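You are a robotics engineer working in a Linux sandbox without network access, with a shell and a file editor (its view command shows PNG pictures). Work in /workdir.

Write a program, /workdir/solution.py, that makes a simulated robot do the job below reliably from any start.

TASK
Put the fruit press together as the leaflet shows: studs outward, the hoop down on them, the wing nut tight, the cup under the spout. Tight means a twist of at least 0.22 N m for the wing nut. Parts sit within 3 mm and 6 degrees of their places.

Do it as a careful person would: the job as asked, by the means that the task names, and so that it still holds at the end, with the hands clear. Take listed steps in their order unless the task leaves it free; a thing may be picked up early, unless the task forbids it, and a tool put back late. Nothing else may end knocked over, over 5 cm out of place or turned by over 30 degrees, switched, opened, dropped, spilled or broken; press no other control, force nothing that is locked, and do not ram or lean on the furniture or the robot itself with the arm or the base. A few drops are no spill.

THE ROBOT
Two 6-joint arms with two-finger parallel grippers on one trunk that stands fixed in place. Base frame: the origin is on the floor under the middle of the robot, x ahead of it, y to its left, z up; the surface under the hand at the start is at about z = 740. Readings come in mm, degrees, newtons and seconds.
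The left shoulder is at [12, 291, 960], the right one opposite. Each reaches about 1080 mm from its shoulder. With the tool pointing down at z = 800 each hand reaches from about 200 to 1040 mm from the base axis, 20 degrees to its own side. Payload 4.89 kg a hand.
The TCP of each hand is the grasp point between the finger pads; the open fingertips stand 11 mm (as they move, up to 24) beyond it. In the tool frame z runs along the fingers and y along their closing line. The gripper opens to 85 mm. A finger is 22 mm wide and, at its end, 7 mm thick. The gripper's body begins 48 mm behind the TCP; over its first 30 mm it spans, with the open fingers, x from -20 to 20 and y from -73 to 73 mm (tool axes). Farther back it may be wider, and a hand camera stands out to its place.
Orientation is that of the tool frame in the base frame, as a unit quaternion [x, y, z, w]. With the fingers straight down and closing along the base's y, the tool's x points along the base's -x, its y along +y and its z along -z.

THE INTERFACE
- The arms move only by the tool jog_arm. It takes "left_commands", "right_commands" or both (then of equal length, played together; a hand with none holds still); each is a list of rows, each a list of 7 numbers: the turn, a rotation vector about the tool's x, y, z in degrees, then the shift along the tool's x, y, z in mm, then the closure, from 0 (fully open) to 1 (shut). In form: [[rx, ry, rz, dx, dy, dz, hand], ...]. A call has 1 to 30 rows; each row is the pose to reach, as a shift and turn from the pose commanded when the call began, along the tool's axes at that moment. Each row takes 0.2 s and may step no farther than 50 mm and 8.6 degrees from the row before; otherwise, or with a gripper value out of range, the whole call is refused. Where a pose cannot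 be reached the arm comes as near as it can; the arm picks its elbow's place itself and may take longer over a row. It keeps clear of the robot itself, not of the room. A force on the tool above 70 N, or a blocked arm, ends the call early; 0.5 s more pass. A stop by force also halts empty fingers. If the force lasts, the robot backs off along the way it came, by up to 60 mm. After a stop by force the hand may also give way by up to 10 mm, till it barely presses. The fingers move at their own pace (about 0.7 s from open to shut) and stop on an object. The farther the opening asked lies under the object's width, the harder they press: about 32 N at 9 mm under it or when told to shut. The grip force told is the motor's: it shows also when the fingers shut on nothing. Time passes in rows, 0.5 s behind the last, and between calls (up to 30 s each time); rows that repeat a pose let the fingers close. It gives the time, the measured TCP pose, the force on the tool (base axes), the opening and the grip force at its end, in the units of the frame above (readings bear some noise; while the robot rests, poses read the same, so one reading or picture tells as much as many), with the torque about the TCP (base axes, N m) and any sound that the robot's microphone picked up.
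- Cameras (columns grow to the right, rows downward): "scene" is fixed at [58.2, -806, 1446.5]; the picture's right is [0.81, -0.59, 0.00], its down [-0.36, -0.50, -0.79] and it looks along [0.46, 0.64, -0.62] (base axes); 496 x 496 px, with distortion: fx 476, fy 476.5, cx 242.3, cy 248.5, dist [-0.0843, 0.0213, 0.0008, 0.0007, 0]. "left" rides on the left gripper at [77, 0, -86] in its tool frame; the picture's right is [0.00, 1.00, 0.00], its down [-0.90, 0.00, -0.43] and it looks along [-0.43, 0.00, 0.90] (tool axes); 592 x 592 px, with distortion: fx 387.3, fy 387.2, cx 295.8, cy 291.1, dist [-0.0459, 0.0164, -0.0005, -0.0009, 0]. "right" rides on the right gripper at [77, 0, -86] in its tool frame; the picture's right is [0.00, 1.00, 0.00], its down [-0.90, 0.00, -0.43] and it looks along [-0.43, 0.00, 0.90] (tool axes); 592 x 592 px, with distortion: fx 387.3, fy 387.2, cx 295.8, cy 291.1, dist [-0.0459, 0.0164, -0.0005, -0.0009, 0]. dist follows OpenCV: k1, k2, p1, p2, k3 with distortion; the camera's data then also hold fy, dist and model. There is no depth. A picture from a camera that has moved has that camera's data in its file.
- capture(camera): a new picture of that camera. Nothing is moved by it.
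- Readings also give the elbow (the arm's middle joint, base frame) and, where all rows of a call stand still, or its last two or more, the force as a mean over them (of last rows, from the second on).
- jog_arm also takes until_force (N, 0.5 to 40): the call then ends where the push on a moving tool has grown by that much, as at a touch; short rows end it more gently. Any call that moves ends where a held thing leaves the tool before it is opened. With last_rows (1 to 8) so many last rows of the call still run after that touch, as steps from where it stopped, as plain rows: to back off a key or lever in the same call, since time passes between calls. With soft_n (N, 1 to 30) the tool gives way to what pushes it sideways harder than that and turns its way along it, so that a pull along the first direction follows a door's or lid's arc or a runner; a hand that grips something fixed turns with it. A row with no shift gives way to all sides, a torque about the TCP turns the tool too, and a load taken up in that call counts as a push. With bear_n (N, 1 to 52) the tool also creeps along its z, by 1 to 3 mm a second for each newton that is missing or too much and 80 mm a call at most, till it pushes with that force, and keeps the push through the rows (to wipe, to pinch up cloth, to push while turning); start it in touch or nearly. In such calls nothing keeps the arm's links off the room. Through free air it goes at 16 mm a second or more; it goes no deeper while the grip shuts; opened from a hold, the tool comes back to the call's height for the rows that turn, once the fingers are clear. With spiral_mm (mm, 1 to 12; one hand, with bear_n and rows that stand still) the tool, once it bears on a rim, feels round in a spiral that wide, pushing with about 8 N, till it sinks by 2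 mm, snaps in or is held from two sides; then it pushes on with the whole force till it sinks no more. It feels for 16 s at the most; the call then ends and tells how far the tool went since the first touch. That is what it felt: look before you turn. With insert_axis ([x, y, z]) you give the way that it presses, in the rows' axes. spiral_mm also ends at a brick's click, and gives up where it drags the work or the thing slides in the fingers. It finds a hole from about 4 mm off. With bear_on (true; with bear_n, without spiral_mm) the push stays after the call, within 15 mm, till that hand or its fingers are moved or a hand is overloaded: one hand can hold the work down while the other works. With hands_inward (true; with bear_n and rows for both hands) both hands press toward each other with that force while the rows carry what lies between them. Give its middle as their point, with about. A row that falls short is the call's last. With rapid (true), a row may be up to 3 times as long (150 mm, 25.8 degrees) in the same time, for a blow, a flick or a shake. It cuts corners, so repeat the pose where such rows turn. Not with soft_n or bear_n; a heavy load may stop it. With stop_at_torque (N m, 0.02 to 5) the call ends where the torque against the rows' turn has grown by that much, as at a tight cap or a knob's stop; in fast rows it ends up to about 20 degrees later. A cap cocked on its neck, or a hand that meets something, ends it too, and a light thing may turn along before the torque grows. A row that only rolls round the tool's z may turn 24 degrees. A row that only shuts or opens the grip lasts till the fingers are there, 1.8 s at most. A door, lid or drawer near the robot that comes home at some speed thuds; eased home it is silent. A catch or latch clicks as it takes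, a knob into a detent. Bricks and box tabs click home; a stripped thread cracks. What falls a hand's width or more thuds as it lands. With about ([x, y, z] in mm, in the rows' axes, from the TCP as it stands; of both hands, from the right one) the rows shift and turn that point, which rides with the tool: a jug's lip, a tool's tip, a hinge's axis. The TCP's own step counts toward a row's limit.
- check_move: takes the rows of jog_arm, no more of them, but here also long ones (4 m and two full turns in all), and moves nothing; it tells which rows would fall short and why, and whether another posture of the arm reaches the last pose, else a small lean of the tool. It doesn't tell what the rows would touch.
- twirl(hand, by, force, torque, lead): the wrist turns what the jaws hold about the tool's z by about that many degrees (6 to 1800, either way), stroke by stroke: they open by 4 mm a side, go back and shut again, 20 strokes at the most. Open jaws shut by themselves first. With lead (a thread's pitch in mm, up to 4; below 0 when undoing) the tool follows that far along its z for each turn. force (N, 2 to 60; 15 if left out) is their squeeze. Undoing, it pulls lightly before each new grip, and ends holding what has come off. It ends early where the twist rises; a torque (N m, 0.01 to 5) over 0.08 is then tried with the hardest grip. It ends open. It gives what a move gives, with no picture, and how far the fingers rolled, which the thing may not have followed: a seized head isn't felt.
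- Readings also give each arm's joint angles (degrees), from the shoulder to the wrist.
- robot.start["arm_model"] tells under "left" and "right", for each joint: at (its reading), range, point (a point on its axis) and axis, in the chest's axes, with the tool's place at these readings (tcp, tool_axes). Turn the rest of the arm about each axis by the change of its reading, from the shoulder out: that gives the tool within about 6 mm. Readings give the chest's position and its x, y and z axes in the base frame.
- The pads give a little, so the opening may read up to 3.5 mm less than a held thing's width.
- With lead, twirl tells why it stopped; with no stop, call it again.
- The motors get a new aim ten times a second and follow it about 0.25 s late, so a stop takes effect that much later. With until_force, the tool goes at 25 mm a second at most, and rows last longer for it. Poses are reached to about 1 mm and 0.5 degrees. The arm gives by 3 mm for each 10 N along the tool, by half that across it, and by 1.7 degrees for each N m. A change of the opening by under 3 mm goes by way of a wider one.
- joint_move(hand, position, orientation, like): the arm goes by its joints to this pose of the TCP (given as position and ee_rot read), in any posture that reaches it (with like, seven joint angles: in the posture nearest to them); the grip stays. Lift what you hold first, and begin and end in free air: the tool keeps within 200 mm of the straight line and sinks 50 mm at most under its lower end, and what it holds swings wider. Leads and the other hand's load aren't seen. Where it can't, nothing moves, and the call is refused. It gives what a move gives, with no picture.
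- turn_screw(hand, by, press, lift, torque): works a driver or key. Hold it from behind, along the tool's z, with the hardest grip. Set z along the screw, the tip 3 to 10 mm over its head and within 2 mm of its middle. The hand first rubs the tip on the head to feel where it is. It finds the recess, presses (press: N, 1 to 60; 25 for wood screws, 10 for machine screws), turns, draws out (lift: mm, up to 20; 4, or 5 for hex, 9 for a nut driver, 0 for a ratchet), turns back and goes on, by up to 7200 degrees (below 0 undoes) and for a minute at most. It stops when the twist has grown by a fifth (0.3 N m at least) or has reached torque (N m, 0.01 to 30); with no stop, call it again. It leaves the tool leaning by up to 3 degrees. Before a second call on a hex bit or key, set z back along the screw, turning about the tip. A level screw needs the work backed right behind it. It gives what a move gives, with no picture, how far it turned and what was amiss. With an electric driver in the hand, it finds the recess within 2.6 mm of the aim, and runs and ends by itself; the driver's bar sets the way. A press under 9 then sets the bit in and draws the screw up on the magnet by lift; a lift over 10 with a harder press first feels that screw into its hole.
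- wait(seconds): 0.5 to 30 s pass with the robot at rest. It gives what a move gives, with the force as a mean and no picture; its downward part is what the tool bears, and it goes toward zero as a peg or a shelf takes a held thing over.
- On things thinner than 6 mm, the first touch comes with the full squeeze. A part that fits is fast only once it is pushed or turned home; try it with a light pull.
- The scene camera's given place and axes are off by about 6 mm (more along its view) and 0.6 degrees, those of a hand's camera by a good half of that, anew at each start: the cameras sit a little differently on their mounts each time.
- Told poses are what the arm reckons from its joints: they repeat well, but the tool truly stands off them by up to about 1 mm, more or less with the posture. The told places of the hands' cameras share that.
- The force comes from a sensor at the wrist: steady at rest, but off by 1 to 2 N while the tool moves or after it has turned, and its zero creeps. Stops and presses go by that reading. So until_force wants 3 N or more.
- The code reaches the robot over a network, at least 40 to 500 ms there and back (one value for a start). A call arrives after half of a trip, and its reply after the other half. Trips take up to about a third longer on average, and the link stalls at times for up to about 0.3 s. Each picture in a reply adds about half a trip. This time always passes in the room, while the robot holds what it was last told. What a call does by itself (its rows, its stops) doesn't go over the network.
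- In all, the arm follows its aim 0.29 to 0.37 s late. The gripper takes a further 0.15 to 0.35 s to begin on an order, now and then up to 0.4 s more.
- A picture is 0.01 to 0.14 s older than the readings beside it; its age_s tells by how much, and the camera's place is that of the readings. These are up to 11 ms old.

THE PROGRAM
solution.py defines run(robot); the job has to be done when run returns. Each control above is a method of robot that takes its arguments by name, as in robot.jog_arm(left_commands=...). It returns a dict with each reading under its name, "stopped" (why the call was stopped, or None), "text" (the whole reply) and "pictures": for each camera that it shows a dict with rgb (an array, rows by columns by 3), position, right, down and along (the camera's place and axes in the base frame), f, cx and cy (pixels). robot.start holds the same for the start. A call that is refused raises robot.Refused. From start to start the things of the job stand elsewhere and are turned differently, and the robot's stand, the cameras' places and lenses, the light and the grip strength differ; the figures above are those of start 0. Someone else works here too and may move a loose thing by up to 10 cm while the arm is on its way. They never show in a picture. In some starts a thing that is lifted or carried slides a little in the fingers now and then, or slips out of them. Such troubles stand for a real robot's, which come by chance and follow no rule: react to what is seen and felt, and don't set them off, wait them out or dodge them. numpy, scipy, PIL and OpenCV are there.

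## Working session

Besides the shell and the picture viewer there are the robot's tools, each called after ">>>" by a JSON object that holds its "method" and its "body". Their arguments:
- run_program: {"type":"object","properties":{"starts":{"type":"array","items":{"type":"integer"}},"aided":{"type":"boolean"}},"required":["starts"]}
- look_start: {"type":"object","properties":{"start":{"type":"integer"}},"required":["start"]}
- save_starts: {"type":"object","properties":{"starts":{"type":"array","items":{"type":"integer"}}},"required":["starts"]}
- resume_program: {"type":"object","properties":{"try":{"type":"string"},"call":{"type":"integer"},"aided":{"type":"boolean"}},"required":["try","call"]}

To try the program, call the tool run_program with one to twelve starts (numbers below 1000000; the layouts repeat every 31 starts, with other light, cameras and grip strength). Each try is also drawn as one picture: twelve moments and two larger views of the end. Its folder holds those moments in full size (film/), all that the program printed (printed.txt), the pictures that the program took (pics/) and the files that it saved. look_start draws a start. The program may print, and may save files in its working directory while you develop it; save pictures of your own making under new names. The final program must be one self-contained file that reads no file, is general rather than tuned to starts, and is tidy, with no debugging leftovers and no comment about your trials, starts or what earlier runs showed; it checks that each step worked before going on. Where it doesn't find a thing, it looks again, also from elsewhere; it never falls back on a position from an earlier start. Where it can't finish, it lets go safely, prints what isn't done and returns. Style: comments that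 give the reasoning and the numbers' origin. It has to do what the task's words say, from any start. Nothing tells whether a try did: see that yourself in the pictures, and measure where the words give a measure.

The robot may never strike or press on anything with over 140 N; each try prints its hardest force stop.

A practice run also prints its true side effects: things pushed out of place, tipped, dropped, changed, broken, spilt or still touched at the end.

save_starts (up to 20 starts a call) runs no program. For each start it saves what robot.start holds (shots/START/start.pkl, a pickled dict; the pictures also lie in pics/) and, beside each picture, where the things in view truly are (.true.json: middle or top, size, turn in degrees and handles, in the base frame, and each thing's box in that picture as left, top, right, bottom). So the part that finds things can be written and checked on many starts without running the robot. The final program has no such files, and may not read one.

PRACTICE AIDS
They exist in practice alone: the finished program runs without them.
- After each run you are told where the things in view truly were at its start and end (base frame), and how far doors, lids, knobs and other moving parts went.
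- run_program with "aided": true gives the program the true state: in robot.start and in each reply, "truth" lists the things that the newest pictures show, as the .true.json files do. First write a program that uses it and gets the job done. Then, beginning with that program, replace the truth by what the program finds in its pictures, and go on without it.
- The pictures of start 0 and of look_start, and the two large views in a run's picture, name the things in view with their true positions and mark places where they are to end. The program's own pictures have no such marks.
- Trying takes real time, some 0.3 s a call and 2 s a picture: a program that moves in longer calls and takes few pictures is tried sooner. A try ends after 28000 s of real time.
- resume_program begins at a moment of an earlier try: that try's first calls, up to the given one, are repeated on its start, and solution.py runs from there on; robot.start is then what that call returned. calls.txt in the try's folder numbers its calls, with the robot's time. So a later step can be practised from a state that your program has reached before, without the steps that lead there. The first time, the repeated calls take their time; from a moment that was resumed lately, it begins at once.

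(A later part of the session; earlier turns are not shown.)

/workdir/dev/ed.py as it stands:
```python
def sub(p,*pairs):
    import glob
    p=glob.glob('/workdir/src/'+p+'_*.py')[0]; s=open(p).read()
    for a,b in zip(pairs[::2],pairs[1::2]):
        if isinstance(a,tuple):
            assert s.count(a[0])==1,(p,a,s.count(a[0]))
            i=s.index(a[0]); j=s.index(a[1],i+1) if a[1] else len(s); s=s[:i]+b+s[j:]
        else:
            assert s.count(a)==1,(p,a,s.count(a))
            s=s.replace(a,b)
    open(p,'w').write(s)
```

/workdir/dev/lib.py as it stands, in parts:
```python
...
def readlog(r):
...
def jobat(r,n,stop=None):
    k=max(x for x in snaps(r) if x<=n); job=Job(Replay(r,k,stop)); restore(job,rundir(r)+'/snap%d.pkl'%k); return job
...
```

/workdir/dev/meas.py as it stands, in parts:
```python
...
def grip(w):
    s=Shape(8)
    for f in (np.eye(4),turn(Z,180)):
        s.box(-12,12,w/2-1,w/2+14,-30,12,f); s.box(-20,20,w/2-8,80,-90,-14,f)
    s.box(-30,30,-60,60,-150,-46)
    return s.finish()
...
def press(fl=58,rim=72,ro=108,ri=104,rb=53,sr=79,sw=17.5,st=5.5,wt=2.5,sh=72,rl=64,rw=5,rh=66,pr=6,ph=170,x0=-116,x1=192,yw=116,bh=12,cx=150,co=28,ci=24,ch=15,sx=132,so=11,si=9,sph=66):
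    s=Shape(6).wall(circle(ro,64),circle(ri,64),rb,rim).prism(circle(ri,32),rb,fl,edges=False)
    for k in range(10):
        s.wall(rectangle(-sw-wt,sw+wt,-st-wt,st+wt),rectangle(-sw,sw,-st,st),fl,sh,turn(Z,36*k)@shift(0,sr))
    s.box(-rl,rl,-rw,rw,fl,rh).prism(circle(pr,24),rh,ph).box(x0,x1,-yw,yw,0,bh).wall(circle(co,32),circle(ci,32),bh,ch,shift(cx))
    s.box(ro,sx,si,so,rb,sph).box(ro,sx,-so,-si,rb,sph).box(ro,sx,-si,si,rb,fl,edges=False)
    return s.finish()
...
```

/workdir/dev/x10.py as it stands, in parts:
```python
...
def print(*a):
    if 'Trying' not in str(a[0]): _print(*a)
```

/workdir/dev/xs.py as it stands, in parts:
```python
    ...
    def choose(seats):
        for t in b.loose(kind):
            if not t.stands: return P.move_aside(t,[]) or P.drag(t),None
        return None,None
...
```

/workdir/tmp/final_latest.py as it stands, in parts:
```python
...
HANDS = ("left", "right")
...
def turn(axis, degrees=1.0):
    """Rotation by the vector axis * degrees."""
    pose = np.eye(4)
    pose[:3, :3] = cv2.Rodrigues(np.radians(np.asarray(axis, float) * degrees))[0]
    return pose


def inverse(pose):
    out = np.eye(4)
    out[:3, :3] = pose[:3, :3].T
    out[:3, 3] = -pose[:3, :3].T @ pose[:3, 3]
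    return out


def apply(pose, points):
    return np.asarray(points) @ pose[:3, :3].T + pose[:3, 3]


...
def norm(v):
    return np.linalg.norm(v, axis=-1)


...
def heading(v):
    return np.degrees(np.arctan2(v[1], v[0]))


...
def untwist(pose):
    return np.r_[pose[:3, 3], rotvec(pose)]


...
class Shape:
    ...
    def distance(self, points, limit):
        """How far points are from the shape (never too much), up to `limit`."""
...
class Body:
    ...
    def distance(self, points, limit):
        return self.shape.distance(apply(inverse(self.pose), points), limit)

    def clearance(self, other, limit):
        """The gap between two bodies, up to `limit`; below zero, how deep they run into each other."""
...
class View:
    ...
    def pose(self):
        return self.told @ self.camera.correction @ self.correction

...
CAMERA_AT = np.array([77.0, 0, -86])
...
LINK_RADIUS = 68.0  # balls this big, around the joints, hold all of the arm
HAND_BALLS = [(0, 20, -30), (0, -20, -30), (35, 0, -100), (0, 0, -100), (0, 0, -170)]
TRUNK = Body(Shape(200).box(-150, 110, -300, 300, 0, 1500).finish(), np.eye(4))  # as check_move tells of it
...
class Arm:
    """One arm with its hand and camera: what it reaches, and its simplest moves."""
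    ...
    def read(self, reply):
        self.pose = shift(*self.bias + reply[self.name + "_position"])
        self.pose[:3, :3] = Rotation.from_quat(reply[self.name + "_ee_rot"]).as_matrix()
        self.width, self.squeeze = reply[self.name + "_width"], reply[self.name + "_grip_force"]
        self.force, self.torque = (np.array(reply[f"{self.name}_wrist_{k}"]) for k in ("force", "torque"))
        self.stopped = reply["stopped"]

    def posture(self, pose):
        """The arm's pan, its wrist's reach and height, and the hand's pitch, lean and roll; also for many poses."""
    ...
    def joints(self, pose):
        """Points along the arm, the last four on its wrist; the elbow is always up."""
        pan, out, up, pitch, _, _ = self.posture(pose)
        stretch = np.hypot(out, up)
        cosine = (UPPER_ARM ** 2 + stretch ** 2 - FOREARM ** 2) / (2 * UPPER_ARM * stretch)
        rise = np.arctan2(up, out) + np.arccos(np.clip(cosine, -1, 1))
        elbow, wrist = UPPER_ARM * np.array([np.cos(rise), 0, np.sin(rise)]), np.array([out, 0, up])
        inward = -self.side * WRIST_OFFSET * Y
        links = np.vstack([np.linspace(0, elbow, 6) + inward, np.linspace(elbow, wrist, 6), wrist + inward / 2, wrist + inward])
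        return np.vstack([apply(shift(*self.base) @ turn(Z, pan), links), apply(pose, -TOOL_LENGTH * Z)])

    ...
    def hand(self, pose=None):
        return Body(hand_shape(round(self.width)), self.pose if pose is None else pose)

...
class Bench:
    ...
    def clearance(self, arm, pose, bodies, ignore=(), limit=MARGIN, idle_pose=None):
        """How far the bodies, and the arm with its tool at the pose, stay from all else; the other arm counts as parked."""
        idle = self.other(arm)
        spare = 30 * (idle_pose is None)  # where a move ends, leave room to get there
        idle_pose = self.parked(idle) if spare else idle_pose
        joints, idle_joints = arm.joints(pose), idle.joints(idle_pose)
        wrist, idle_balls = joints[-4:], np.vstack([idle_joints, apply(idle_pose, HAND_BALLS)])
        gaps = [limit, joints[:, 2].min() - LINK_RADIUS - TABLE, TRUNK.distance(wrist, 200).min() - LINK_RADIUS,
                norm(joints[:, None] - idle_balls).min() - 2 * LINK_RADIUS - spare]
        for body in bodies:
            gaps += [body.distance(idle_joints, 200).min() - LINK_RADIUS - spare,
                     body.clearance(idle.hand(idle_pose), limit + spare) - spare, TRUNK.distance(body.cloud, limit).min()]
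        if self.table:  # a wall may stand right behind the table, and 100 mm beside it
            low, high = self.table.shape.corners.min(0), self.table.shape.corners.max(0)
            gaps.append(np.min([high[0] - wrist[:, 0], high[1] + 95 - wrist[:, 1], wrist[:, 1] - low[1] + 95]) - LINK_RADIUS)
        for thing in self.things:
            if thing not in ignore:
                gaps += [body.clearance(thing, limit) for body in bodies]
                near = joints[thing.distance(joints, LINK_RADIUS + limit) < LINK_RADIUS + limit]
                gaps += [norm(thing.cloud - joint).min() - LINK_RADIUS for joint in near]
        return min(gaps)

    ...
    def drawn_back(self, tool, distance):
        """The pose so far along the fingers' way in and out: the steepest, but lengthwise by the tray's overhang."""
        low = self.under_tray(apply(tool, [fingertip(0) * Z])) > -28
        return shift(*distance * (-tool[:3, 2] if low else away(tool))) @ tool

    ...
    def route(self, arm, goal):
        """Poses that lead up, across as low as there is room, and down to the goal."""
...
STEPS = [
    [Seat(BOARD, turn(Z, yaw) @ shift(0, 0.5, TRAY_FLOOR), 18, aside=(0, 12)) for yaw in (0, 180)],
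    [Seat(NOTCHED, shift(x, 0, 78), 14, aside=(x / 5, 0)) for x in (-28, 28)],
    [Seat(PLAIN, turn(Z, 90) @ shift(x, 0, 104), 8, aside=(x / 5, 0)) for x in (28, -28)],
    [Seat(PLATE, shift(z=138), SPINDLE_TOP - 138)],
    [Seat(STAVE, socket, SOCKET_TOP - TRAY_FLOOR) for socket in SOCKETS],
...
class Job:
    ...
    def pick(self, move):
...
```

```bash
cd /workdir && cat src/h_job.py
```

```text
# --------------------------------------------------------------------------
# The job
# --------------------------------------------------------------------------

class Seat:
    """Where a part belongs, in the press's frame.

    `rim` is how far above its seat the part can first catch on something,
    `stop` how far above it the hand's way down ends, and `aside` is where it
    comes down, in its own axes, to pass the spindle or the spout. From
    `outlook` above the rim the camera sees enough of the press, and `play` is
    about what the fit leaves.
    """

    def __init__(self, kind, pose, rim, stop=0.0, aside=(0, 0), outlook=12, play=1):
        self.kind, self.pose, self.rim, self.stop, self.aside = kind, pose, rim, stop, aside
        self.outlook, self.play = outlook, play


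# The leaflet's steps, in its order.
STEPS = [
    [Seat(BOARD, turn(Z, yaw) @ shift(0, 0.5, TRAY_FLOOR), 18, aside=(0, 12)) for yaw in (0, 180)],
    [Seat(NOTCHED, shift(x, 0, 78), 14, aside=(x / 5, 0)) for x in (-28, 28)],
    [Seat(PLAIN, turn(Z, 90) @ shift(x, 0, 104), 8, aside=(x / 5, 0)) for x in (28, -28)],
    [Seat(PLATE, shift(z=138), SPINDLE_TOP - 138)],
    [Seat(STAVE, socket, SOCKET_TOP - TRAY_FLOOR) for socket in SOCKETS],
    # Only a finger's corner fits between two staves; past their bevels the hoop slides down by itself.
    [Seat(HOOP, shift(z=130), 32, stop=24.5)],
    [Seat(NUT, shift(z=156), SPINDLE_TOP - 156, stop=10.6)],  # there its thread meets the spindle's
    [Seat(CUP, CUP_SEAT, 3, aside=(22, 0), outlook=60, play=2)],
]
# How far a held part may be off: level with the pads, across them, and upward.
HELD = (1.2, 0.8, 0.5, 0.5, 1.0, 0.4)
SLID = (3, 1.0, 3, 1.5, 3.0, 0.6)
SAGGING = (1.5, 1.0, 1, 4.0, 4.0, 3.0)  # the hoop's weight prises the fingers a little apart
# Where to try, round by round, when a part catches on a rim: level with the pads, which is
# how it can swing unseen, and across them. The tightest fit leaves 0.6 mm a side.
PECKS = [[(0, 0), (1, 0), (-1, 0)],
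         [(0, 0), (0, 1), (0, -1), (2, 0), (-2, 0)],
         [(0, 0), (3, 0), (-3, 0), (1, 1), (-1, -1), (1, -1), (-1, 1), (4, 0), (-4, 0)]]
NUT_PLAY = 20  # by so much the fingers open around the nut
SNUG, TIGHT = 0.12, 0.27  # N m; the task asks for 0.22, and the reading is good to about 0.03
DRIFT = 0.25  # N m; by so much the reading may drift over a turn of the wrist
PULL, HOLD_DOWN = 19.0, 48.0  # N; the pads slip at about 27, and the rack levers against the hand that holds it
TRIES = 13  # for each part; a look that changes the plan counts as half a try, and a search of the whole table as three


def screwed(degrees):
    """The nut's motion on the spindle's M12 thread, whose pitch is 1.75 mm."""
    return shift(z=-1.75 * degrees / 360) @ turn(Z, -degrees)


class Job:
    def __init__(self, robot):
        self.robot = robot
        self.bench = Bench(robot)
        self.planner = Planner(self.bench)
        self.move = None  # the one under way
        self.focus = None  # where things may have changed if it fails
        self.torque, self.tight = 0.0, False  # of the wing nut

    # ---- taking a part

    def approach(self, move):
        """Look at the part from just above; tell whether it lies as the move was planned for."""
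        bench, arm, thing = self.bench, move.arm, move.pick.thing
        thing.pose, self.focus = move.pick.pose, thing.centre
        tool = thing.pose @ move.grip.frame
        arm.opening = OPEN
        bench.travel(arm, bench.drawn_back(tool, 55))
        view = arm.look()
        settle(thing, [view], bench.things, STANDING if thing.kind.fold else ROUND, (10, 4, 3))
        note("pick", arm.name, thing.kind.name, move.grip.width, "tilt %.0f" % angle(tool[:3, 2], -Z), (thing.pose - move.pick.pose)[:2, 3], thing.support, thing.lead)
        if thing.support < SEEN:
            bench.things.remove(thing)
            raise Trouble(f"the {thing.kind.name} is not where it was")
        distance, turned = gap(thing.pose @ move.grip.frame, tool)
        return distance < 3 and turned < 5

    def grasp(self, arm, thing, grip, opening):
        tool = thing.pose @ grip.frame
        arm.fingers(opening)
        arm.move(self.bench.drawn_back(tool, 28), 15)
        arm.move(tool, 4, until_force=TOUCH)
        arm.fingers(grip.width - 10)  # the hardest grip
        note("  width", arm.width, grip.width)
        if not arm.gripping or not -4 < arm.width - grip.width < 2:
            arm.fingers(opening)
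            raise Trouble(f"the fingers missed the {thing.kind.name}")

    def pick(self, move):
        arm, thing = move.arm, move.pick.thing
        self.grasp(arm, thing, move.grip, move.pick.opening)
        # The closing fingers centre the part between them.
        off = apply(inverse(arm.pose), (thing.pose @ move.grip.frame)[:3, 3])
        arm.load, arm.hold = thing, shift(off[0], 0, off[2]) @ inverse(move.grip.frame)
        for rack in self.bench.all(RACK):
            if thing.clearance(rack, 2) < 1 and self.wedged(arm, 3.5):
                return self.pull_free(arm, rack)
        outward = unit((thing.centre - self.bench.press.pose[:3, 3]) * (1, 1, 0))
        while self.bench.under_tray(np.vstack([thing.cloud, arm.hand().cloud])) > -4:
            arm.move(shift(*10 * outward + Z) @ arm.pose, 5, until_force=2 * TOUCH)
        arm.move(shift(z=20) @ arm.pose, 7)

    def wedged(self, arm, lift):
        """Lift the part; if the rack, which weighs 2.4 N, comes along by one end at least, lower it again and tell so."""
        start, before = arm.pose, arm.weigh()
        arm.move(shift(z=lift) @ start, 1)
        heavy = arm.weigh() - before > 0.9
        note("  weight", -arm.force[2] - before)
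        if heavy:
            arm.move(start, 1)
        return heavy

    def pull_free(self, arm, rack):
        """Ease the part out with a steady pull, while the other hand holds the rack down."""
        helper, start, free = self.bench.other(arm), arm.pose, False
        way = self.planner.hold_down(helper, rack)
        if way is None:  # as a last resort, see whether the part only rubs on the rails
            free = arm.load.stuck and not self.wedged(arm, 19)
        else:
            helper.opening = 0
            self.bench.go(helper, way[0])
            helper.move(way[1], 10)
            helper.jog(line(helper.pose, shift(z=-10) @ way[2], 2), until_force=TOUCH)
            if abs(helper.pose[2, 3] - way[2][2, 3]) < 14:  # in the channel, or on one of its rails
                helper.jog([helper.pose] * 10, bear_n=HOLD_DOWN, bear_on=True, insert_axis=(-helper.pose[2, :3]).tolist())
                for _ in range(30):
                    goal = shift(z=min(6, (PULL + arm.force[2]) / STIFFNESS)) @ arm.pose
                    steady = arm.jog(line(arm.pose, goal, 1) + [goal] * 12) and arm.gripping
                    if not steady or arm.pose[2, 3] > start[2, 3] + 22:
                        free = steady and arm.force[2] > -TOUCH
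                        break
            if not free:
                arm.fingers(arm.width + 10)
            for pose in way[1::-1]:
                helper.jog(line(helper.pose, pose, 10))
        if not free:
            arm.load.stuck, arm.load.pose = True, start @ arm.hold
            self.release(arm, arm.width + 10)
            raise Trouble("a part is stuck in the rack")

    def drag(self, move):
        """Draw a lying part along under the shut fingertips: they grip it better than the table does."""
        arm, thing = move.arm, move.pick.thing
        tool, self.focus = thing.pose @ move.grip.frame, thing.centre
        arm.opening = 0
        self.bench.travel(arm, shift(z=50) @ tool)
        arm.move(shift(z=10) @ tool, 10)
        if not arm.jog(line(arm.pose, shift(z=-5) @ tool, 1.3), until_force=TOUCH):
            arm.move(shift(z=-1) @ arm.pose)  # about 8 N in all
            arm.jog(line(arm.pose, move.place.pose @ inverse(move.pick.pose) @ arm.pose, 4), until_force=20)
        thing.pose = move.place.pose
        self.release(arm, 0)
        self.bench.take_stock(thing.centre, 230)

    def sight_load(self, arm, view, felt=False):
        """See how the part sits in the hand.

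        One picture hardly tells a part that hangs lower from one that has swung, so
        a slide must fit clearly better; unless the part's height has just been felt.
        """
        thing, things, up = arm.load, self.bench.things, away(arm.pose)
        pivot, before = arm.pose @ shift(z=15), arm.pose @ arm.hold
        pivot[:3, 0], pivot[:3, 2] = np.cross(pivot[:3, 1], up), up
        loose = SAGGING if thing.kind is HOOP else SLID
        guesses = [(0, 0, HELD, 6)] + [(drop, swung, loose, 12) for drop in ((0,) if felt or thing.kind is HOOP else (0, 4, 9))
                                       for swung in (0, 4, -4, 9, -9, 16, -16)]
        fits = []
        for drop, swung, play, reach in guesses:
            thing.pose = pivot @ shift(z=-drop) @ turn(Y, swung) @ inverse(pivot) @ before
            fit([thing], [view], things, (*play[:2], 0.1, *play[3:]) if felt else play, (reach, 4, 3), pivot)
            slide = (inverse(pivot) @ thing.pose @ inverse(before) @ pivot)[:3, 3]  # never upward
            doubt = 0.07 * (play is SLID) + 0.006 * gap(thing.pose, before)[0] + 0.04 * max(0, slide[2] - 1)
            fits.append((support(thing, [view], things) - doubt * (0.3 if felt else 1), thing.pose))
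        share, thing.pose = max(fits, key=lambda each: each[0])
        note("  load", untwist(inverse(pivot) @ thing.pose @ inverse(before) @ pivot), share, fits[0][0], "SLID" * bool(share > fits[0][0]))
        if share < SEEN - 0.05:
            thing.pose = before
            raise Trouble(f"the {thing.kind.name} has shifted in the hand")
        arm.hold = inverse(arm.pose) @ thing.pose

    # ---- putting it down

    def release(self, arm, opening):
        arm.load = None
        arm.fingers(opening)
        arm.jog(line(arm.pose, self.bench.raised(arm, self.bench.drawn_back(arm.pose, 50), 0), 12))
        arm.fingers(OPEN)

    def set_down(self, arm, end, look=True):
        """Put the load down at one end of a move, feeling for what bears it."""
        self.bench.travel(arm, shift(z=30) @ end.pose @ inverse(arm.hold))
        if look:
            self.sight_load(arm, arm.look())
        self.focus = arm.load.centre
        tool = end.pose @ inverse(arm.hold)
        arm.move(shift(z=20) @ tool, 5)
        arm.jog(line(arm.pose, shift(z=-5) @ tool, 1.3), until_force=TOUCH)
        arm.load.pose, arm.load.studied = end.pose, False
        if leans(end.pose):
            self.lay_flat(arm)
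        self.release(arm, end.opening)

    def lay_flat(self, arm):
        """Lower a part that leans on its edge as far as the fingers can go: it swivels between the pads."""
        part, start = arm.load, arm.pose
        heights = part.cloud[:, 2]
        edge = part.cloud[heights < heights.min() + 0.3].mean(0)
        pinch = apply(start, (fingertip(arm.width) - 8) * Z)
        falling, rising = rotvec(swing(part.pose[:3, 2], Z)), rotvec(swing(start[:3, 2], -Z))
        poses = (shift(*apply(about(edge, turn(falling, k)), pinch) - pinch) @ about(pinch, turn(rising, k / 2)) @ start
                 for k in np.linspace(0, 1, 20))
        poses = list(itertools.takewhile(lambda pose: arm.hand(pose).bottom > TABLE + 1.5 and self.planner.feasible(arm, pose), poses))
        if abs(unit(falling) @ start[:3, 1]) > 0.9:  # else it lies on the lower finger, and slides off that
            arm.jog(poses, until_force=20)
        part.pose = upright(about(edge, turn(falling)) @ start @ arm.hold)

    def peck(self, arm, seat, tool, from_above=True):
        """Lower the load till it touches; tell how far above the end of its way that is."""
        if from_above:  # coming down twice takes up the joints' play
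            arm.follow(line(arm.pose, tool(seat.rim + 11), 5) + [tool(seat.rim + 7.5)])
            arm.move(tool(seat.rim + 5))
        else:
            arm.move(tool(seat.rim + 3.3), 2, until_force=TOUCH)
        # Short rows keep the push under 10 N, though the stop comes a row late.
        arm.jog(line(arm.pose, tool(seat.stop - 2.5), max(1.3, (seat.rim - seat.stop + 7.5) / 20)), until_force=TOUCH)
        if not arm.gripping:
            raise Trouble(f"the {seat.kind.name} has left the hand")
        return arm.pose[2, 3] - tool(seat.stop)[2, 3]

    def insert(self, move, seat, spin):
        """Take the load to its seat, turned by `spin` about its own axis, and keep hold of it."""
        bench, arm = self.bench, move.arm

        def tool(x, y, z):
            return bench.press.pose @ seat.pose @ shift(x, y, z) @ spin @ inverse(arm.hold)

        bench.travel(arm, tool(*seat.aside, seat.rim + 18))
        self.focus = arm.load.centre
        depth, felt = seat.rim - seat.stop, seat.kind is CUP
        if felt:  # the cup passes between ring and spout with 3 mm to spare each way
            arm.hangs_lower(self.peck(arm, seat, functools.partial(tool, *seat.aside)) - depth)
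            arm.move(tool(*seat.aside, seat.rim + seat.outlook), 5)
        for pecks in PECKS:
            view = arm.look()
            if not bench.sight_press([view]):
                self.focus = None
                raise Trouble("the press is not where it was")
            self.sight_load(arm, view, felt)
            if not self.planner.feasible(arm, tool(0, 0, seat.stop)):
                raise Trouble(f"the {seat.kind.name} has shifted in the hand")
            if any(seat.aside):
                arm.move(tool(*seat.aside, seat.rim + 3), 5)
            pads = turn(Z, heading((inverse(bench.press.pose @ seat.pose) @ arm.pose)[:, 1]) - 90)
            for x, y in seat.play * np.array(pecks) @ pads[:2, :2].T:
                height = self.peck(arm, seat, functools.partial(tool, x, y), seat.kind is not CUP)
                note("  peck", x, y, (arm.pose - tool(x, y, seat.stop))[:3, 3], bool(arm.stopped))
                if height < min(6.5, 0.55 * depth):
                    return
                arm.move(shift(z=3) @ arm.pose)
                # A touch higher up than the rim tells by how much the part has slid down.
                felt = height > depth - 1.5
                if height > depth + 1.5:
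                    arm.hangs_lower(height - depth)
                    break
            arm.move(tool(*seat.aside, seat.rim + 3), 5)
            arm.move(tool(*seat.aside, seat.rim + seat.outlook), 5)
        raise Trouble(f"the {seat.kind.name} does not go in")

    def sits(self, thing, seat, within=2.3):
        """Whether the thing is well within the task's 3 mm and 6 degrees of the seat; the nut, whether it is on the thread."""
        off = inverse(self.bench.press.pose @ seat.pose) @ thing.pose
        if thing.kind is NUT:
            off = shift(z=-np.clip(off[2, 3], 0, seat.stop)) @ turn(Z, -heading(off[:, 0])) @ off
        spin = wrap(heading(off[:, 0]), 360 / thing.kind.fold) if thing.kind.fold else 0
        centre = thing.shape.centre
        return norm(apply(off, centre) - centre) < within and np.hypot(angle(off[:3, 2], Z), spin) < 4.5

    def check(self, arm, thing, seat):
        bench, view = self.bench, arm.look()
        off = inverse(bench.press.pose @ seat.pose) @ thing.pose
        bench.sight_press([view])
        goal = thing.pose = bench.press.pose @ seat.pose @ turn(Z, heading(off[:, 0]))
        thing.lead = min(thing.lead, 1)
        settle(thing, [view], bench.things, (2, 2, 0.5, 1, 1, 3), (8, 4, 3))
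        note("  sits", untwist(inverse(goal) @ thing.pose), thing.support, thing.lead)
        if thing.support < SEEN or not self.sits(thing, seat):
            raise Trouble(f"the {thing.kind.name} does not sit right")
        thing.seat = seat

    def centre_hoop(self, hoop, seat):
        """Push the hoop to the middle with the side of the shut fingers: the staves can lean enough to leave it 3 mm off."""
        home = (self.bench.press.pose @ seat.pose)[:3, 3]
        beside = shift(*home) @ turn(Z, heading(hoop.centre - home)) @ shift(HOOP.shape.size[0] / 2 + 11, 0, 8)
        out = shift(*12 * beside[:3, 0])
        tools = [beside @ turn(X, tilt) @ turn(Z, yaw) @ DOWN @ shift(z=-fingertip(0)) for tilt in (0, 20, -20) for yaw in (0, 180)]
        cost, arm, tool = min(((self.planner.strain(arm, out @ tool), arm, tool) for arm in self.bench.arms for tool in tools
                               if self.bench.clearance(arm, out @ tool, [Body(hand_shape(0), out @ tool)]) > 4),
                              key=lambda each: each[0], default=(np.inf, None, None))
        if cost == np.inf:
            return False
        arm.opening, self.focus = 0, home
        self.bench.travel(arm, shift(z=50) @ out @ tool)
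        arm.move(out @ tool, 5, until_force=TOUCH)
        arm.jog(line(arm.pose, tool, 1.3), until_force=TOUCH)
        arm.move(out @ tool)
        self.release(arm, 0)
        self.check(arm, hoop, seat)
        return True

    # ---- the wing nut

    def stroke(self, arm, nut, pose, grip):
        """For how many rows the arm can screw the nut on from that pose."""
        hand = hand_shape(round(grip.width + NUT_PLAY), round(grip.width))
        for k in range(45):
            tool = pose @ screwed(k * ROW_TURN) @ grip.frame
            if min(arm.slack(tool), arm.slack(shift(z=50) @ tool)) < 3:
                break
            if k % 3 == 0 and self.bench.clearance(arm, tool, [Body(hand, tool)], [nut], 3) < 3:
                break
        return k - 1

    def twist(self, arm, nut, frame, rows):
        """Turn the held nut by so many rows, or till it is tight, and let go."""
        def torque():  # about the spindle
            return arm.torque[2] + np.cross((arm.pose - self.bench.press.pose)[:3, 3], arm.force)[2] / 1000

        pose, start = arm.pose @ inverse(frame), torque()
        end = inverse(self.bench.press.pose @ nut.seat.pose) @ pose @ screwed(rows * ROW_TURN)
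        turns = [pose @ screwed(k * ROW_TURN / 2) @ frame for k in range(1, 2 * rows + 1)]
        if end[2, 3] > 1.2:  # twice what the nut's height may be off
            arm.jog(turns[1::2], stop_at_torque=SNUG + DRIFT)
        elif not arm.jog(turns, stop_at_torque=SNUG):  # a stop comes late, so slower here
            # On the plate, the pads slip round the hub till a wing meets a finger; then
            # the torque grows by 0.1 N m a degree. So go on in small steps, reading it at rest.
            for _ in range(45):
                step = arm.pose @ inverse(frame) @ turn(Z, -1.5) @ frame
                if torque() - start > TIGHT + 0.08 or self.planner.strain(arm, step) == np.inf:
                    break
                arm.follow([step])
                note("    ~tq", torque() - start, arm.posture(arm.pose)[5])
        note("  stroke", rows, arm.stopped, torque() - start, arm.force, arm.posture(arm.pose)[5])
        held, nut.pose = torque(), arm.pose @ inverse(frame)
        arm.fingers(arm.width + NUT_PLAY)
        # The sensor's zero drifts as the wrist turns, so the true torque is what goes when the fingers open.
        self.torque = held - torque()
        note("  torque", self.torque)
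        self.release(arm, arm.opening)

    def start_nut(self, move, seat):
        """Set the nut on the spindle, with the wrist wound back, and turn it till the thread holds it."""
        arm, nut = move.arm, move.pick.thing
        top = self.bench.press.pose @ seat.pose @ shift(z=seat.stop)
        rows, yaw = max((self.stroke(arm, nut, top @ turn(Z, yaw), move.grip), yaw) for yaw in range(0, 360, 15))
        self.insert(move, seat, turn(Z, yaw))
        arm.move(shift(z=-1.5) @ arm.pose)  # about 5 N, so that the thread takes
        arm.load, nut.seat = None, seat
        self.twist(arm, nut, inverse(arm.hold), rows)

    def sight_nut(self, nut, view):
        """See how the wings stand; tell how far the nut still has to go down."""
        bench, fits = self.bench, []
        height = np.clip((inverse(bench.press.pose @ nut.seat.pose) @ nut.pose)[2, 3], 0, nut.seat.stop)
        if not bench.sight_press([view]):
            self.focus = None
            raise Trouble("the press is not where it was")
        home = bench.press.pose @ nut.seat.pose
        for yaw in range(0, 180, 15):
            nut.pose = home @ shift(z=height) @ turn(Z, yaw)
            settle(nut, [view], bench.things, (0.3, 0.3, 3, 0.5, 0.5, 10), (10, 4, 3))
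            fits.append((nut.support, inverse(home) @ nut.pose))
        share, off = max(fits, key=lambda each: each[0])
        note("  nut", height, off[:3, 3], share)
        if share < SEEN:
            bench.things.remove(nut)
            raise Trouble("the wing nut is not on the spindle")
        nut.pose = home @ shift(z=max(0, off[2, 3])) @ turn(Z, heading(off[:, 0]))
        return off[2, 3]

    def tighten(self, nut):
        """Screw the nut down stroke by stroke, with a look and a new grip for each."""
        bench, arm = self.bench, min(self.bench.arms, key=lambda arm: norm(arm.base - nut.centre))
        self.focus = nut.centre
        near = norm(arm.pose[:3, 3] - nut.centre) < 90
        view = arm.look() if near else bench.look_at(arm, nut.centre, 200, 0, 30)
        for _ in range(30):
            if self.sight_nut(nut, view) < 2.3 and self.torque > TIGHT:
                self.tight = True
                return
            # Where reach is short, the fingers take the round hub aslant, and askew of
            # the wings; if even so the wings are in the way, they take the wings' tips.
            options = [Grip(turn(Z, yaw + skew) @ shift(z=height) @ turn(Y, tilt) @ DOWN @ shift(z=-fingertip(width)), width,
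                            cost + abs(tilt) / 50) for yaw in (0, 180) for tilt in (0, 12, -12, 25, -25)
                       for skew, width, height, cost in ((0, 24.6, 8, 0), (25, 24.6, 8, 0.25), (-25, 24.6, 8, 0.25), (90, 57.4, 13, 4))]
            lengths = [self.stroke(arm, nut, nut.pose, grip) for grip in options]
            rows, grip = max(zip(lengths, options), key=lambda each: each[0] / (1 + each[1].cost))
            if rows < 1:
                raise Trouble("the wing nut is out of reach")
            bench.travel(arm, shift(z=50) @ nut.pose @ grip.frame)
            self.grasp(arm, nut, grip, grip.width + NUT_PLAY)
            self.twist(arm, nut, grip.frame, rows)
            view = arm.look()
        raise Trouble("the wing nut does not get tight")

    # ---- the steps

    def goals(self, seat):
        goal = self.bench.press.pose @ seat.pose @ shift(z=seat.stop)
        return [goal @ turn(Z, yaw) for yaw in (range(0, 180, 20) if seat.kind is NUT else (0,))]

    def choose(self, seats):
        """The next move toward filling the seats, and the seat where it ends, if it does."""
        bench, planner = self.bench, self.planner
        parts, goals = bench.loose(seats[0].kind), self.goals(seats[0])
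        parts = [part for part in parts if not part.stuck] or parts  # two hands need the room of the others
        # Whatever has fallen on the press or on one of the parts is in the way, so it goes first, from the top.
        strays = [thing for kind in PINCHES for thing in bench.loose(kind) if not thing.stands and (
            norm((thing.centre - bench.press.pose[:3, 3])[:2]) < 115
            or any(part is not thing and thing.clearance(part, 3) < 2 for part in parts))]
        for group in [[thing] for thing in sorted(strays, key=lambda thing: -thing.centre[2])] + [parts]:
            # A fallen part needs a slanted hand, so it is set in while there is most room.
            for stands, seat in [(False, seat) for seat in seats] + [(True, seats[0])]:
                choice = [part for part in group if part.stands == stands and part.kind is seat.kind]
                if move := choice and planner.best_move(choice, self.goals(seat)):
                    return move, seat
            for thing in group:
                if move := planner.move_aside(thing, goals if thing in parts else []):
                    return move, None
            if move := next(filter(None, map(planner.drag, group)), None):
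                return move, None
        return None, None

    def advance(self, seats):
        """One try at a step. It may end early, with a part better known or better placed."""
        bench = self.bench
        for thing, seat in itertools.product(bench.all(seats[0].kind), seats):
            if thing.seat is seat:
                return self.tighten(thing)
            if self.sits(thing, seat):
                thing.seat = seat
                return
            if thing.kind is HOOP and self.sits(thing, seat, 6) and self.centre_hoop(thing, seat):
                return
        self.move, _ = move, seat = self.choose(seats)
        if move is None:
            note("no move", seats[0].kind.name)
            for thing, seat in itertools.product(bench.loose(seats[0].kind), seats):
                if self.sits(thing, seat, 3):  # it cannot be bettered, and will do
                    thing.seat = seat
                    return
            bench.take_stock_of_all(seats[0].kind)
            return 3
        arm, thing = move.arm, move.pick.thing
        if not thing.studied and (not thing.stands or thing.kind is STAVE and thing.lead < 0.5):
            thing.studied = True
            bench.take_stock(thing.centre, 230)
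            note("studied", thing.centre, thing.pose[2, :3] * 10, thing.support, thing.lead)
        elif move.grip.width == 0:
            self.drag(move)
        elif self.approach(move):
            self.pick(move)
            if seat is None:
                note("  aside", move.place.pose[:3, 3], move.place.pose[2, :3])
                self.set_down(arm, move.place)
            elif seat.kind is NUT:
                self.start_nut(move, seat)
            else:
                spin = inverse(bench.press.pose @ seat.pose) @ move.place.pose
                self.insert(move, seat, turn(Z, heading(spin[:, 0])))
                self.release(arm, move.place.opening)
                self.check(arm, thing, seat)

    def empty_hands(self):
        bench = self.bench
        for arm in bench.arms:
            if arm.load and arm.gripping:
                self.set_down(arm, self.planner.refuge(arm) or self.move.pick, look=False)
            elif arm.load:
                # It fell somewhere behind the hand, which went on while the fingers closed.
                back = self.move.pick.pose[:3, 3] - arm.pose[:3, 3]
                self.focus = np.r_[arm.pose[:2, 3] + unit(back[:2]) * min(norm(back[:2]), 80), TABLE + 40]
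                bench.things.remove(arm.load)
                arm.load = None
            elif arm.opening < OPEN:
                self.release(arm, arm.width + 8 * arm.gripping)

    def recover(self):
        """After a trouble, see how things lie now."""
        self.empty_hands()
        if self.focus is None:
            self.bench.follow_press()
        else:
            self.bench.take_stock(self.focus)

    def filled(self, seat):
        return any(thing.seat is seat for thing in self.bench.things) and (seat.kind is not NUT or self.tight)

    def vacant(self, seats):
        """The seats that are still to be filled, the farthest first: it leaves the hand least choice."""
        return sorted((seat for seat in seats if not self.filled(seat)),
                      key=lambda seat: -apply(self.bench.press.pose @ seat.pose, seat.kind.shape.centre)[0])

    def work(self):
        """Go through the steps in their order, till all are done or one has been tried too often."""
        self.bench.explore()
        troubled, tries = False, collections.Counter()
        while (seats := next(filter(None, map(self.vacant, STEPS)), None)) and tries[frozenset(seats)] < TRIES:
            try:
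                if troubled:
                    self.recover()
                    troubled = False
                snapshot(self)
                tries[frozenset(seats)] += self.advance(seats) or 0.5
            except (Trouble, self.robot.Refused) as trouble:
                print(f"Trying again: {trouble}.")
                note("TROUBLE", trouble)
                troubled = True
                tries[frozenset(seats)] += 1
                if self.move:
                    self.planner.failures.append(self.move)

    def stand_back(self):
        self.empty_hands()
        for arm in sorted(self.bench.arms, key=lambda arm: -arm.pose[2, 3]):
            self.bench.park(arm)


def run(robot):
    job = Job(robot)
    for stage in (job.work, job.stand_back):
        try:
            stage()
        except (Trouble, robot.Refused) as trouble:
            print(f"Giving up: {trouble}.")
    undone = [seat.kind.name for step in STEPS for seat in step if not job.filled(seat)]
    print("Not done: " + ", ".join(undone) if undone else "The press is put together.")
```

```bash
cd /workdir && cat > tmp/q.py <<'E'
exec(open('dev/lib.py').read())
r='038_start1142'
L=readlog(r); job=jobat(r,148); a=job.bench.arms[1]
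def seg(p,A,B):
    t=np.clip((p-A)@(B-A)/((B-A)@(B-A)),0,1); return norm(p-A-t*(B-A)),t
for n in range(149,221):
    l=L[n]
    if 'would meet' in l[2]['text']:
        a.read(l[2]); J=a.joints(a.pose)
        cam=apply(a.pose,CAMERA_AT)
        h=a.hand()
        print(n,a.posture(a.pose),'cam-upper',np.array(seg(cam,J[0],J[5])),'cam-base',norm(cam-a.base), 'hand-upper',h.distance(J[:6],300).round(), 'trunk',TRUNK.distance(h.cloud,300).min().round(),l[2]['right_joint angles'])
print(J.round(), a.base)
import inspect
E
python tmp/q.py; grep -n "def hand_shape" -A32 src/b_parts.py; grep -l "would meet" runs/0[23]*/log.pkl | head -20
```

```text
149 [-64.5  163.33 204.19  34.06  14.25 -29.23] cam-upper [149.73   0.03] cam-base 246.16116193310756 hand-upper [ 60. 122. 151. 184. 300. 300.] trunk 123.0 [-64.5, -25.9, 0.0, 143.0, 83.1, 75.8, 29.2]
157 [-65.23 149.04 208.4   32.61  17.29 -18.22] cam-upper [138.18   0.04] cam-base 236.58416960356445 hand-upper [ 64. 102. 136. 211. 300. 300.] trunk 127.0 [-65.3, -29.1, 0.0, 143.8, 82.0, 72.8, 18.1]
164 [-55.46 188.19 203.76  37.26  11.93 -45.4 ] cam-upper [175.24   0.02] cam-base 267.88524462329326 hand-upper [ 75. 100. 145. 201. 300. 300.] trunk 113.0 [-55.6, -21.0, 0.0, 140.7, 82.3, 78.1, 45.3]
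172 [-60.92 129.36 219.79  23.62  15.98 -36.35] cam-upper [160.07   0.01] cam-base 258.56873205683235 hand-upper [ 67. 110. 173. 214. 300. 300.] trunk 121.0 [-61.1, -34.4, 0.0, 144.0, 85.9, 74.0, 36.1]
173 [-80.63  78.4  288.72  15.65  14.91  93.9 ] cam-upper [168.21   0.  ] cam-base 192.6505535821106 hand-upper [ 59. 104. 177. 252. 300. 300.] trunk 141.0 [-80.8, -47.5, 0.0, 137.4, 74.1, 75.1, -94.0]
180 [-52.64 184.47 211.79  35.53  10.57 -45.69] cam-upper [175.24   0.02] cam-base 266.35216518282704 hand-upper [ 72.  97. 145. 202. 300. 300.] trunk 110.0 [-52.7, -22.6, 0.0, 140.1, 82.1, 79.5, 45.7]
188 [-58.2  155.49 208.63  30.82  14.03 -33.75] cam-upper [155.07   0.02] cam-base 251.62698114952525 hand-upper [ 64. 116. 168. 199. 300. 300.] trunk 119.0 [-58.4, -28.0, 0.0, 143.3, 84.5, 76.0, 33.6]
195 [-64.07 160.4  203.9   31.85  18.74 -45.57] cam-upper [179.85   0.01] cam-base 278.75232288949485 hand-upper [ 79. 116. 157. 199. 300. 300.] trunk 127.0 [-64.2, -26.4, 0.0, 143.4, 85.1, 71.3, 45.5]
203 [-52.95 176.25 205.13  34.34  10.53 -43.76] cam-upper [166.43   0.01] cam-base 259.50825407158936 hand-upper [ 70.  98. 156. 213. 300. 300.] trunk 109.0 [-53.1, -23.5, 0.0, 141.7, 83.8, 79.5, 43.6]
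211 [-59.59 151.84 206.54  30.75  14.18 -30.64] cam-upper [148.6    0.02] cam-base 246.0388658994274 hand-upper [ 58. 122. 156. 184. 300. 300.] trunk 121.0 [-59.7, -28.5, 0.0, 143.8, 84.5, 75.9, 30.4]
219 [-65.7  157.16 210.    32.2   18.89 105.4 ] cam-upper [168.77   0.  ] cam-base 202.86598936519715 hand-upper [ 74. 131. 198. 265. 300. 300.] trunk 130.0 [-65.8, -27.7, 0.0, 142.9, 83.0, 71.2, -105.5]
[[ 182. -365.  960.]
 [ 166. -329. 1035.]
 [ 149. -293. 1110.]
 [ 133. -257. 1185.]
 [ 117. -220. 1261.]
 [ 100. -184. 1336.]
 [ -22. -239. 1336.]
 [   8. -304. 1303.]
 [  37. -369. 1269.]
 [  66. -434. 1236.]
 [  95. -499. 1203.]
 [ 125. -563. 1170.]
 [ 186. -536. 1170.]
 [ 247. -508. 1170.]
 [ 282. -585. 1117.]] [  59.9 -420.1  959.8]
97:def hand_shape(width, inner=None):
98-    """The hand in its tool frame; with `inner`, all it sweeps while closing to that width."""
99-    half, tip = width / 2, fingertip(width)
100-    near, far = (half, tip) if inner is None else (inner / 2, max(tip, fingertip(inner)))
101-    knuckle = np.array([(-6, -95), (76, -95), (max(66, half + 33), -35), (half + 31, tip - 44),
102-                        (half + 12, tip - 37), (half - 1, tip - 37)])
103-    shape = Shape(20)
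104-    for side in (np.eye(4), turn(Z, 180)):
105-        shape.box(-11, 11, near, half + 7.5, tip - 38, far, side)
106-        shape.box(-11, 11, half, half + 12.5, tip - 38, tip - 6, side)
107-        shape.prism(knuckle, -19.5, 19.5, side @ SIDEWAYS)
108-    shape.box(-22, 22, -38, 38, -80, -48).prism(circle(39, 12), -100, -75).prism(circle(42, 12), -290, -100)
109-    return shape.box(36, 98, -18, 18, -130, -80).box(-60, -36, -25, 25, -124, -81).finish()
110-
111-
112-class Kind:
113-    """What all things of one sort share.
114-
115-    `fold` is their symmetry about z (0: round). `tumbles` are the attitudes of
116-    a fallen one, as sets of tilts of its z and spins about it, the likelier first.
117-    """
118-
119-    def __init__(self, name, shape, colour, fold, count=1, tumbles=()):
120-        self.name, self.shape, self.colour, self.fold, self.count = name, shape, colour, fold, count
121-        self.tumbles = tumbles
122-        # A few samples are enough for searching.
123-        sharp = np.flatnonzero(~shape.smooth)
124-        self.edges = sharp[scattered(np.c_[shape.points / np.ptp(shape.points, axis=0) ** 0.7, abs(shape.tangents)][sharp], 60)]
125-        self.skin = (shape.skin - 2.5 * shape.skin_normals)[scattered(shape.skin, 24)]
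126-
127-
128-PLANK = Shape(20).box(-15.7, 15.7, -4.9, 4.9, 0, 94).finish()  # a stave without its stud
129-STAVE_FLIPS = [np.eye(4)] + [about(49 * Z, turn(axis, 180)) for axis in (X, Y, Z)]
runs/030_start203/log.pkl
runs/033_start1120/log.pkl
runs/033_start1121/log.pkl
runs/034_start1120/log.pkl
runs/034_start1130/log.pkl
runs/038_start1142/log.pkl
```

```bash
cd /workdir && cat > tmp/q.py <<'E'
exec(open('dev/lib.py').read())
for r in '030_start203 033_start1120 033_start1121 034_start1120 034_start1130'.split():
  L=readlog(r)
  class R: start=L[0][2]
  for n in range(1,len(L)):
    l=L[n]
    if 'would meet' in l[2]['text']:
        for h in HANDS:
            if h+'_commands' in l[1]:
                a=Arm(R,h)
                a.read(l[2]); J=a.joints(a.pose); hd=a.hand()
                print(r,n,h,a.pose[:3,3],a.posture(a.pose),'hand-upper',hd.distance(J[:6],300).round(), 'trunk',TRUNK.distance(hd.cloud,300).min().round(),TRUNK.distance(J[-4:],300).min().round(),[x for x in l[2]['text'].split('\n') if 'would meet' in x][0][-100:])
E
python tmp/q.py
```

```text
030_start203 323 left [317.4 406.9 922.3] [  51.72   75.23  201.52    6.34  -18.37 -106.29] hand-upper [ 89. 149. 203. 268. 300. 300.] trunk 118.0 102.0 s the arm can: row 20 (row 20: the arm would meet the robot's body; short by 8.0 mm and 2.0 degrees)
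033_start1120 385 right [ 692.4 -270.   819.9] [ 19.86 536.88 -23.71  -4.28 -59.12  93.95] hand-upper [300. 300. 300. 300. 300. 300.] trunk 300.0 300.0 s the arm can: row 17 (row 17: the arm would meet the robot's body; short by 9.0 mm and 1.0 degrees)
033_start1120 388 right [ 692.6 -268.1  811.5] [ 20.05 537.03 -33.27  -4.53 -59.31  94.6 ] hand-upper [300. 300. 300. 300. 300. 300.] trunk 300.0 300.0 as the arm can: row 2 (row 2: the arm would meet the robot's body; short by 12.0 mm and 1.0 degrees)
033_start1121 56 right [ 434.7 -127.2  768.8] [  34.42  249.79 -106.11  -44.66  -25.5   -23.55] hand-upper [188. 174. 169. 165. 160. 193.] trunk 75.0 80.0 s the arm can: row 16 (row 16: the arm would meet the robot's body; short by 4.0 mm and 0.0 degrees)
034_start1120 355 right [ 691.2 -269.3  819.2] [ 19.99 537.62 -23.52  -3.42 -59.32  93.44] hand-upper [300. 300. 300. 300. 300. 300.] trunk 300.0 300.0 s the arm can: row 17 (row 17: the arm would meet the robot's body; short by 9.0 mm and 1.0 degrees)
034_start1120 358 right [ 691.7 -267.4  810.8] [ 20.11 536.84 -32.93  -4.27 -59.16  94.35] hand-upper [300. 300. 300. 300. 300. 300.] trunk 300.0 300.0 as the arm can: row 2 (row 2: the arm would meet the robot's body; short by 11.0 mm and 1.0 degrees)
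034_start1130 263 right [ 635.3 -402.6  909.9] [  10.69  446.37 -110.42  -69.09  -67.54  -19.35] hand-upper [300. 300. 300. 259. 255. 258.] trunk 300.0 300.0  the arm can: row 20 (row 20: the arm would meet the robot's body; short by 17.0 mm and 3.0 degrees)
```

```bash
cd /workdir && cat > tmp/q.py <<'E'
exec(open('dev/lib.py').read())
for d in sorted(glob.glob('runs/03[07]_start*')):
  r=os.path.basename(d)
  try: L=readlog(r)
  except Exception as e: print(r,e); continue
  class R: start=L[0][2]
  A={h:Arm(R,h) for h in HANDS}; out=[]
  for n in range(1,len(L)):
    l=L[n]
    for h in HANDS:
            if h+'_commands' in l[1]:
                a=A[h]
                a.read(l[2]); 
                if a.posture(a.pose)[1]>260: continue
                J=a.joints(a.pose); hd=a.hand()
                out.append((int(hd.distance(J[:6],300).min()),n,int(a.pose[2,3])))
  print(r,A['right'].base.round(),sorted(out)[:5])
E
python tmp/q.py
```

```text
030_start175 [  60. -420.  960.] [(76, 347, 901), (76, 349, 901), (88, 350, 874), (93, 353, 866), (104, 351, 846)]
030_start176 [  60. -420.  960.] [(181, 681, 828), (181, 683, 828), (185, 684, 801), (187, 685, 773), (187, 687, 793)]
030_start177 [  60. -420.  960.] [(183, 291, 842), (183, 292, 842), (190, 287, 895), (190, 293, 861), (191, 767, 802)]
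030_start178 [  60. -420.  960.] [(300, 4, 1099), (300, 11, 1100), (300, 33, 1098), (300, 158, 1098), (300, 213, 1099)]
030_start180 [  60. -420.  960.] [(300, 4, 1099), (300, 11, 1099), (300, 33, 1097), (300, 160, 1099), (300, 196, 1099)]
030_start182 [  60. -420.  960.] [(205, 45, 1099), (205, 105, 1099), (205, 167, 1099), (205, 670, 1099), (205, 706, 1100)]
030_start183 [  60. -420.  960.] [(176, 518, 950), (300, 4, 1099), (300, 11, 1098), (300, 33, 1100), (300, 169, 1099)]
030_start185 [  60. -420.  960.] [(300, 4, 1099), (300, 11, 1102), (300, 33, 1098), (300, 175, 1098), (300, 195, 1099)]
030_start192 [  60. -420.  960.] [(300, 4, 1099), (300, 12, 1099), (300, 34, 1099), (300, 259, 1099), (300, 279, 1099)]
030_start203 [  60. -420.  960.] [(89, 323, 922), (141, 367, 912), (153, 325, 924), (162, 372, 864), (163, 373, 835)]
037_start218 [  60. -420.  960.] [(300, 4, 1100), (300, 11, 1101), (300, 33, 1100), (300, 172, 1099), (300, 227, 1099)]
037_start224 [  60. -420.  960.] [(203, 45, 1100), (204, 12, 1099), (204, 184, 1099)]
037_start225 [  60. -420.  960.] [(211, 45, 1098), (211, 127, 1098), (212, 12, 1099), (212, 170, 1099), (300, 11, 1094)]
037_start227 [  60. -420.  960.] [(125, 340, 839), (125, 341, 839), (128, 336, 894), (128, 342, 859), (131, 335, 936)]
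037_start229 [  60. -420.  960.] [(115, 428, 937), (125, 431, 897), (126, 429, 897), (131, 432, 869), (134, 435, 861)]
037_start230 [  60. -420.  960.] [(300, 11, 1099), (300, 44, 1099), (300, 164, 1099), (300, 604, 1099)]
037_start233 [  60. -420.  960.] [(202, 12, 1099), (202, 195, 1100), (203, 693, 1100), (204, 59, 1099), (204, 163, 1100)]
037_start236 [  60. -420.  960.] [(108, 439, 808), (120, 438, 828), (142, 437, 838), (202, 45, 1100), (202, 165, 1099)]
037_start241 [  60. -420.  960.] [(211, 12, 1099), (211, 44, 1100), (211, 283, 1098), (212, 162, 1099), (300, 11, 1092)]
037_start243 [  60. -420.  960.] [(119, 365, 839), (119, 366, 839), (119, 367, 859), (120, 364, 867), (121, 361, 892)]
037_start244 [  60. -420.  960.] [(205, 12, 1098)]
037_start245 [  60. -420.  960.] [(300, 4, 1099), (300, 11, 1100), (300, 33, 1098), (300, 175, 1098), (300, 283, 1099)]
```

```bash
cd /workdir && cat > tmp/e.py <<'E'
exec(open('dev/ed.py').read())
sub('f','''                     body.clearance(idle.hand(idle_pose), limit + spare) - spare, TRUNK.distance(body.cloud, limit).min()]
''','''                     body.clearance(idle.hand(idle_pose), limit + spare) - spare, TRUNK.distance(body.cloud, limit).min(),
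                     body.distance(joints[:6], 200).min() - SHOULDER_ROOM]
''')
sub('e','''HAND_BALLS =''','''SHOULDER_ROOM = 80.0  # the robot stops a hand that comes nearer than this to its own upper arm's axis
HAND_BALLS =''')
sub('e','''        """Points along the arm, the last four on its wrist; the elbow is always up."""
        pan, out, up, pitch, _, _ = self.posture(pose)
''','''        """Points along the arm: the first six on its upper arm, the last four on its wrist. The elbow is always up."""
        pan, out, up = self.posture(pose)[:3]
''')
sub('h','''        goal = thing.pose = bench.press.pose''','''        thing.pose = bench.press.pose''')
sub('h','''untwist(inverse(goal) @ thing.pose)''','''untwist(inverse(bench.press.pose @ seat.pose @ turn(Z, heading(off[:, 0]))) @ thing.pose)''')
E
python tmp/e.py; cat > tmp/q.py <<'E'
exec(open('dev/lib.py').read())
r='038_start1142'
for n in (122,148):
    job=jobat(r,n); t=time.time()
    seats=next(filter(None, map(job.vacant, STEPS)))
    m,s=job.choose(seats)
    print(n,time.time()-t,m.arm.name,m.cost,m.place.pose[:3,3],s is not None)
    tool=m.pick.pose@m.grip.frame; a=m.arm
    up,down=job.bench.route(a,job.bench.drawn_back(tool,55))
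    print([int(a.hand(p).distance(a.joints(p)[:6],300).min()) for p in up+down+[tool]])
E
python tmp/q.py; cat dev/xr.py dev/xs.py; cat tmp/resume.txt; cat dev/build.sh dev/final.sh
```

```text
122 1.7894840240478516 right 40.0098213074017 [ 333.37 -435.28  794.  ] False
[300, 300, 300, 300, 300, 300, 300, 300, 300, 300, 300, 300, 300, 300, 300, 300, 300, 300, 300, 300, 300, 300, 300, 300, 300, 300, 300, 300, 300, 300, 300, 300, 300]
148 1.5595014095306396 right 45.829673004188834 [ 499.87 -375.    740.  ] False
[152, 155, 155, 155, 155, 155, 155, 155, 157, 180, 201, 250, 250, 178, 192, 183, 171, 142, 149, 139, 112, 113, 112, 110, 111, 105, 108, 108, 103, 103, 103, 103, 85, 80, 80, 74, 65, 60, 60, 60, 59, 70, 91, 117]
class _Enough(BaseException): pass
def experiment(robot):
    """resume: /workdir/tmp/resume.txt has lines 'run call limit'; the one whose clock matches is used"""
    best=[]
    for l in open('/workdir/tmp/resume.txt'):
        r,n,lim=l.split(); f=open(f'/workdir/runs/{r}/log.pkl','rb'); k=-1
        while k<int(n):
            e=_pk.load(f); k+=not isinstance(e[2],str)
            if not isinstance(e[2],str) and 'clock' in e[2]: c=e[2]['clock']
        best.append((abs(c-robot.start['clock']),r,n,int(lim)))
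    _,r,n,lim=min(best); job=Job(robot); restore(job,f'/workdir/runs/{r}/snap{n}.pkl'); job.bench.explore=lambda:None; job.bench.surveys=1
    adv=job.advance
    def advance(seats):
        if _N[0]>lim: raise Trouble('enough')
        return adv(seats)
    job.advance=advance; rec=job.recover; job.recover=lambda:_N[0]>lim or rec()
    globals()['Job']=lambda robot:job
    _run(robot)
def experiment(robot):
    best=[]
    for l in open('/workdir/tmp/resume.txt'):
        r,n,lim=l.split(); f=open(f'/workdir/runs/{r}/log.pkl','rb'); k=-1
        while k<int(n):
            e=_pk.load(f); k+=not isinstance(e[2],str)
            if not isinstance(e[2],str) and 'clock' in e[2]: c=e[2]['clock']
        best.append((abs(c-robot.start['clock']),r,n,lim))
    _,r,n,kind=min(best); kind=globals()[kind]; job=Job(robot); restore(job,f'/workdir/runs/{r}/snap{n}.pkl'); b=job.bench; P=job.planner; b.surveys=1
    seats=[s for ss in STEPS for s in ss if s.kind is kind][:1]; job.focus=b.press.centre
    def choose(seats):
        for t in b.loose(kind):
            if not t.stands: return P.move_aside(t,[]) or P.drag(t),None
        return None,None
    job.choose=choose; n=0
    while n<14:
        try:
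            snapshot(job)
            if sum(t.stands for t in b.loose(kind))==kind.count:
                b.take_stock(job.focus,260)
                if sum(t.stands for t in b.loose(kind))==kind.count: note('UPRIGHT',kind.name); break
            n+={None:1,3:14}[job.advance(seats)]
        except Trouble as t: note('TROUBLE',t); P.failures.append(job.move); job.recover(); n+=1
_lf=Job.lay_flat
def _lf2(s,arm):
    z=arm.pose[2,3]; _lf(s,arm); note('  layflat',arm.pose[2,3]-z,arm.stopped,arm.force); arm.look()
Job.lay_flat=_lf2
034_start1120 227 PLATE
033_start1118 459 BOARD
034_start1130 63 NUT
034_start1121 166 NUT
031_start1125 190 PLATE
#!/bin/bash
# dev build: src + recorder (+ experiment file)
cd /workdir; { for f in src/[a-z]_*.py; do cat $f; echo; echo; done; cat dev/z_dev.py; [ -n "$1" ] && cat "$@"; } > solution.py; python -m py_compile solution.py && python -m pyflakes solution.py 2>/dev/null | head
#!/bin/bash
cd /workdir; python - <<'P'
import glob,re
t='\n\n'.join(open(f).read().rstrip('\n')+'\n' for f in sorted(glob.glob('src/[a-z]_*.py')))
L=[l for l in t.split('\n') if not re.match(r'\s*(note\(|snapshot\(self\))',l) and not l.endswith('# DEV')]
open('solution.py','w').write('\n'.join(L))
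P
python -m py_compile solution.py && python dev/flakes.py solution.py; grep -n "note(\|DEV\|debug" solution.py; wc solution.py; cp solution.py tmp/final_latest.py
```

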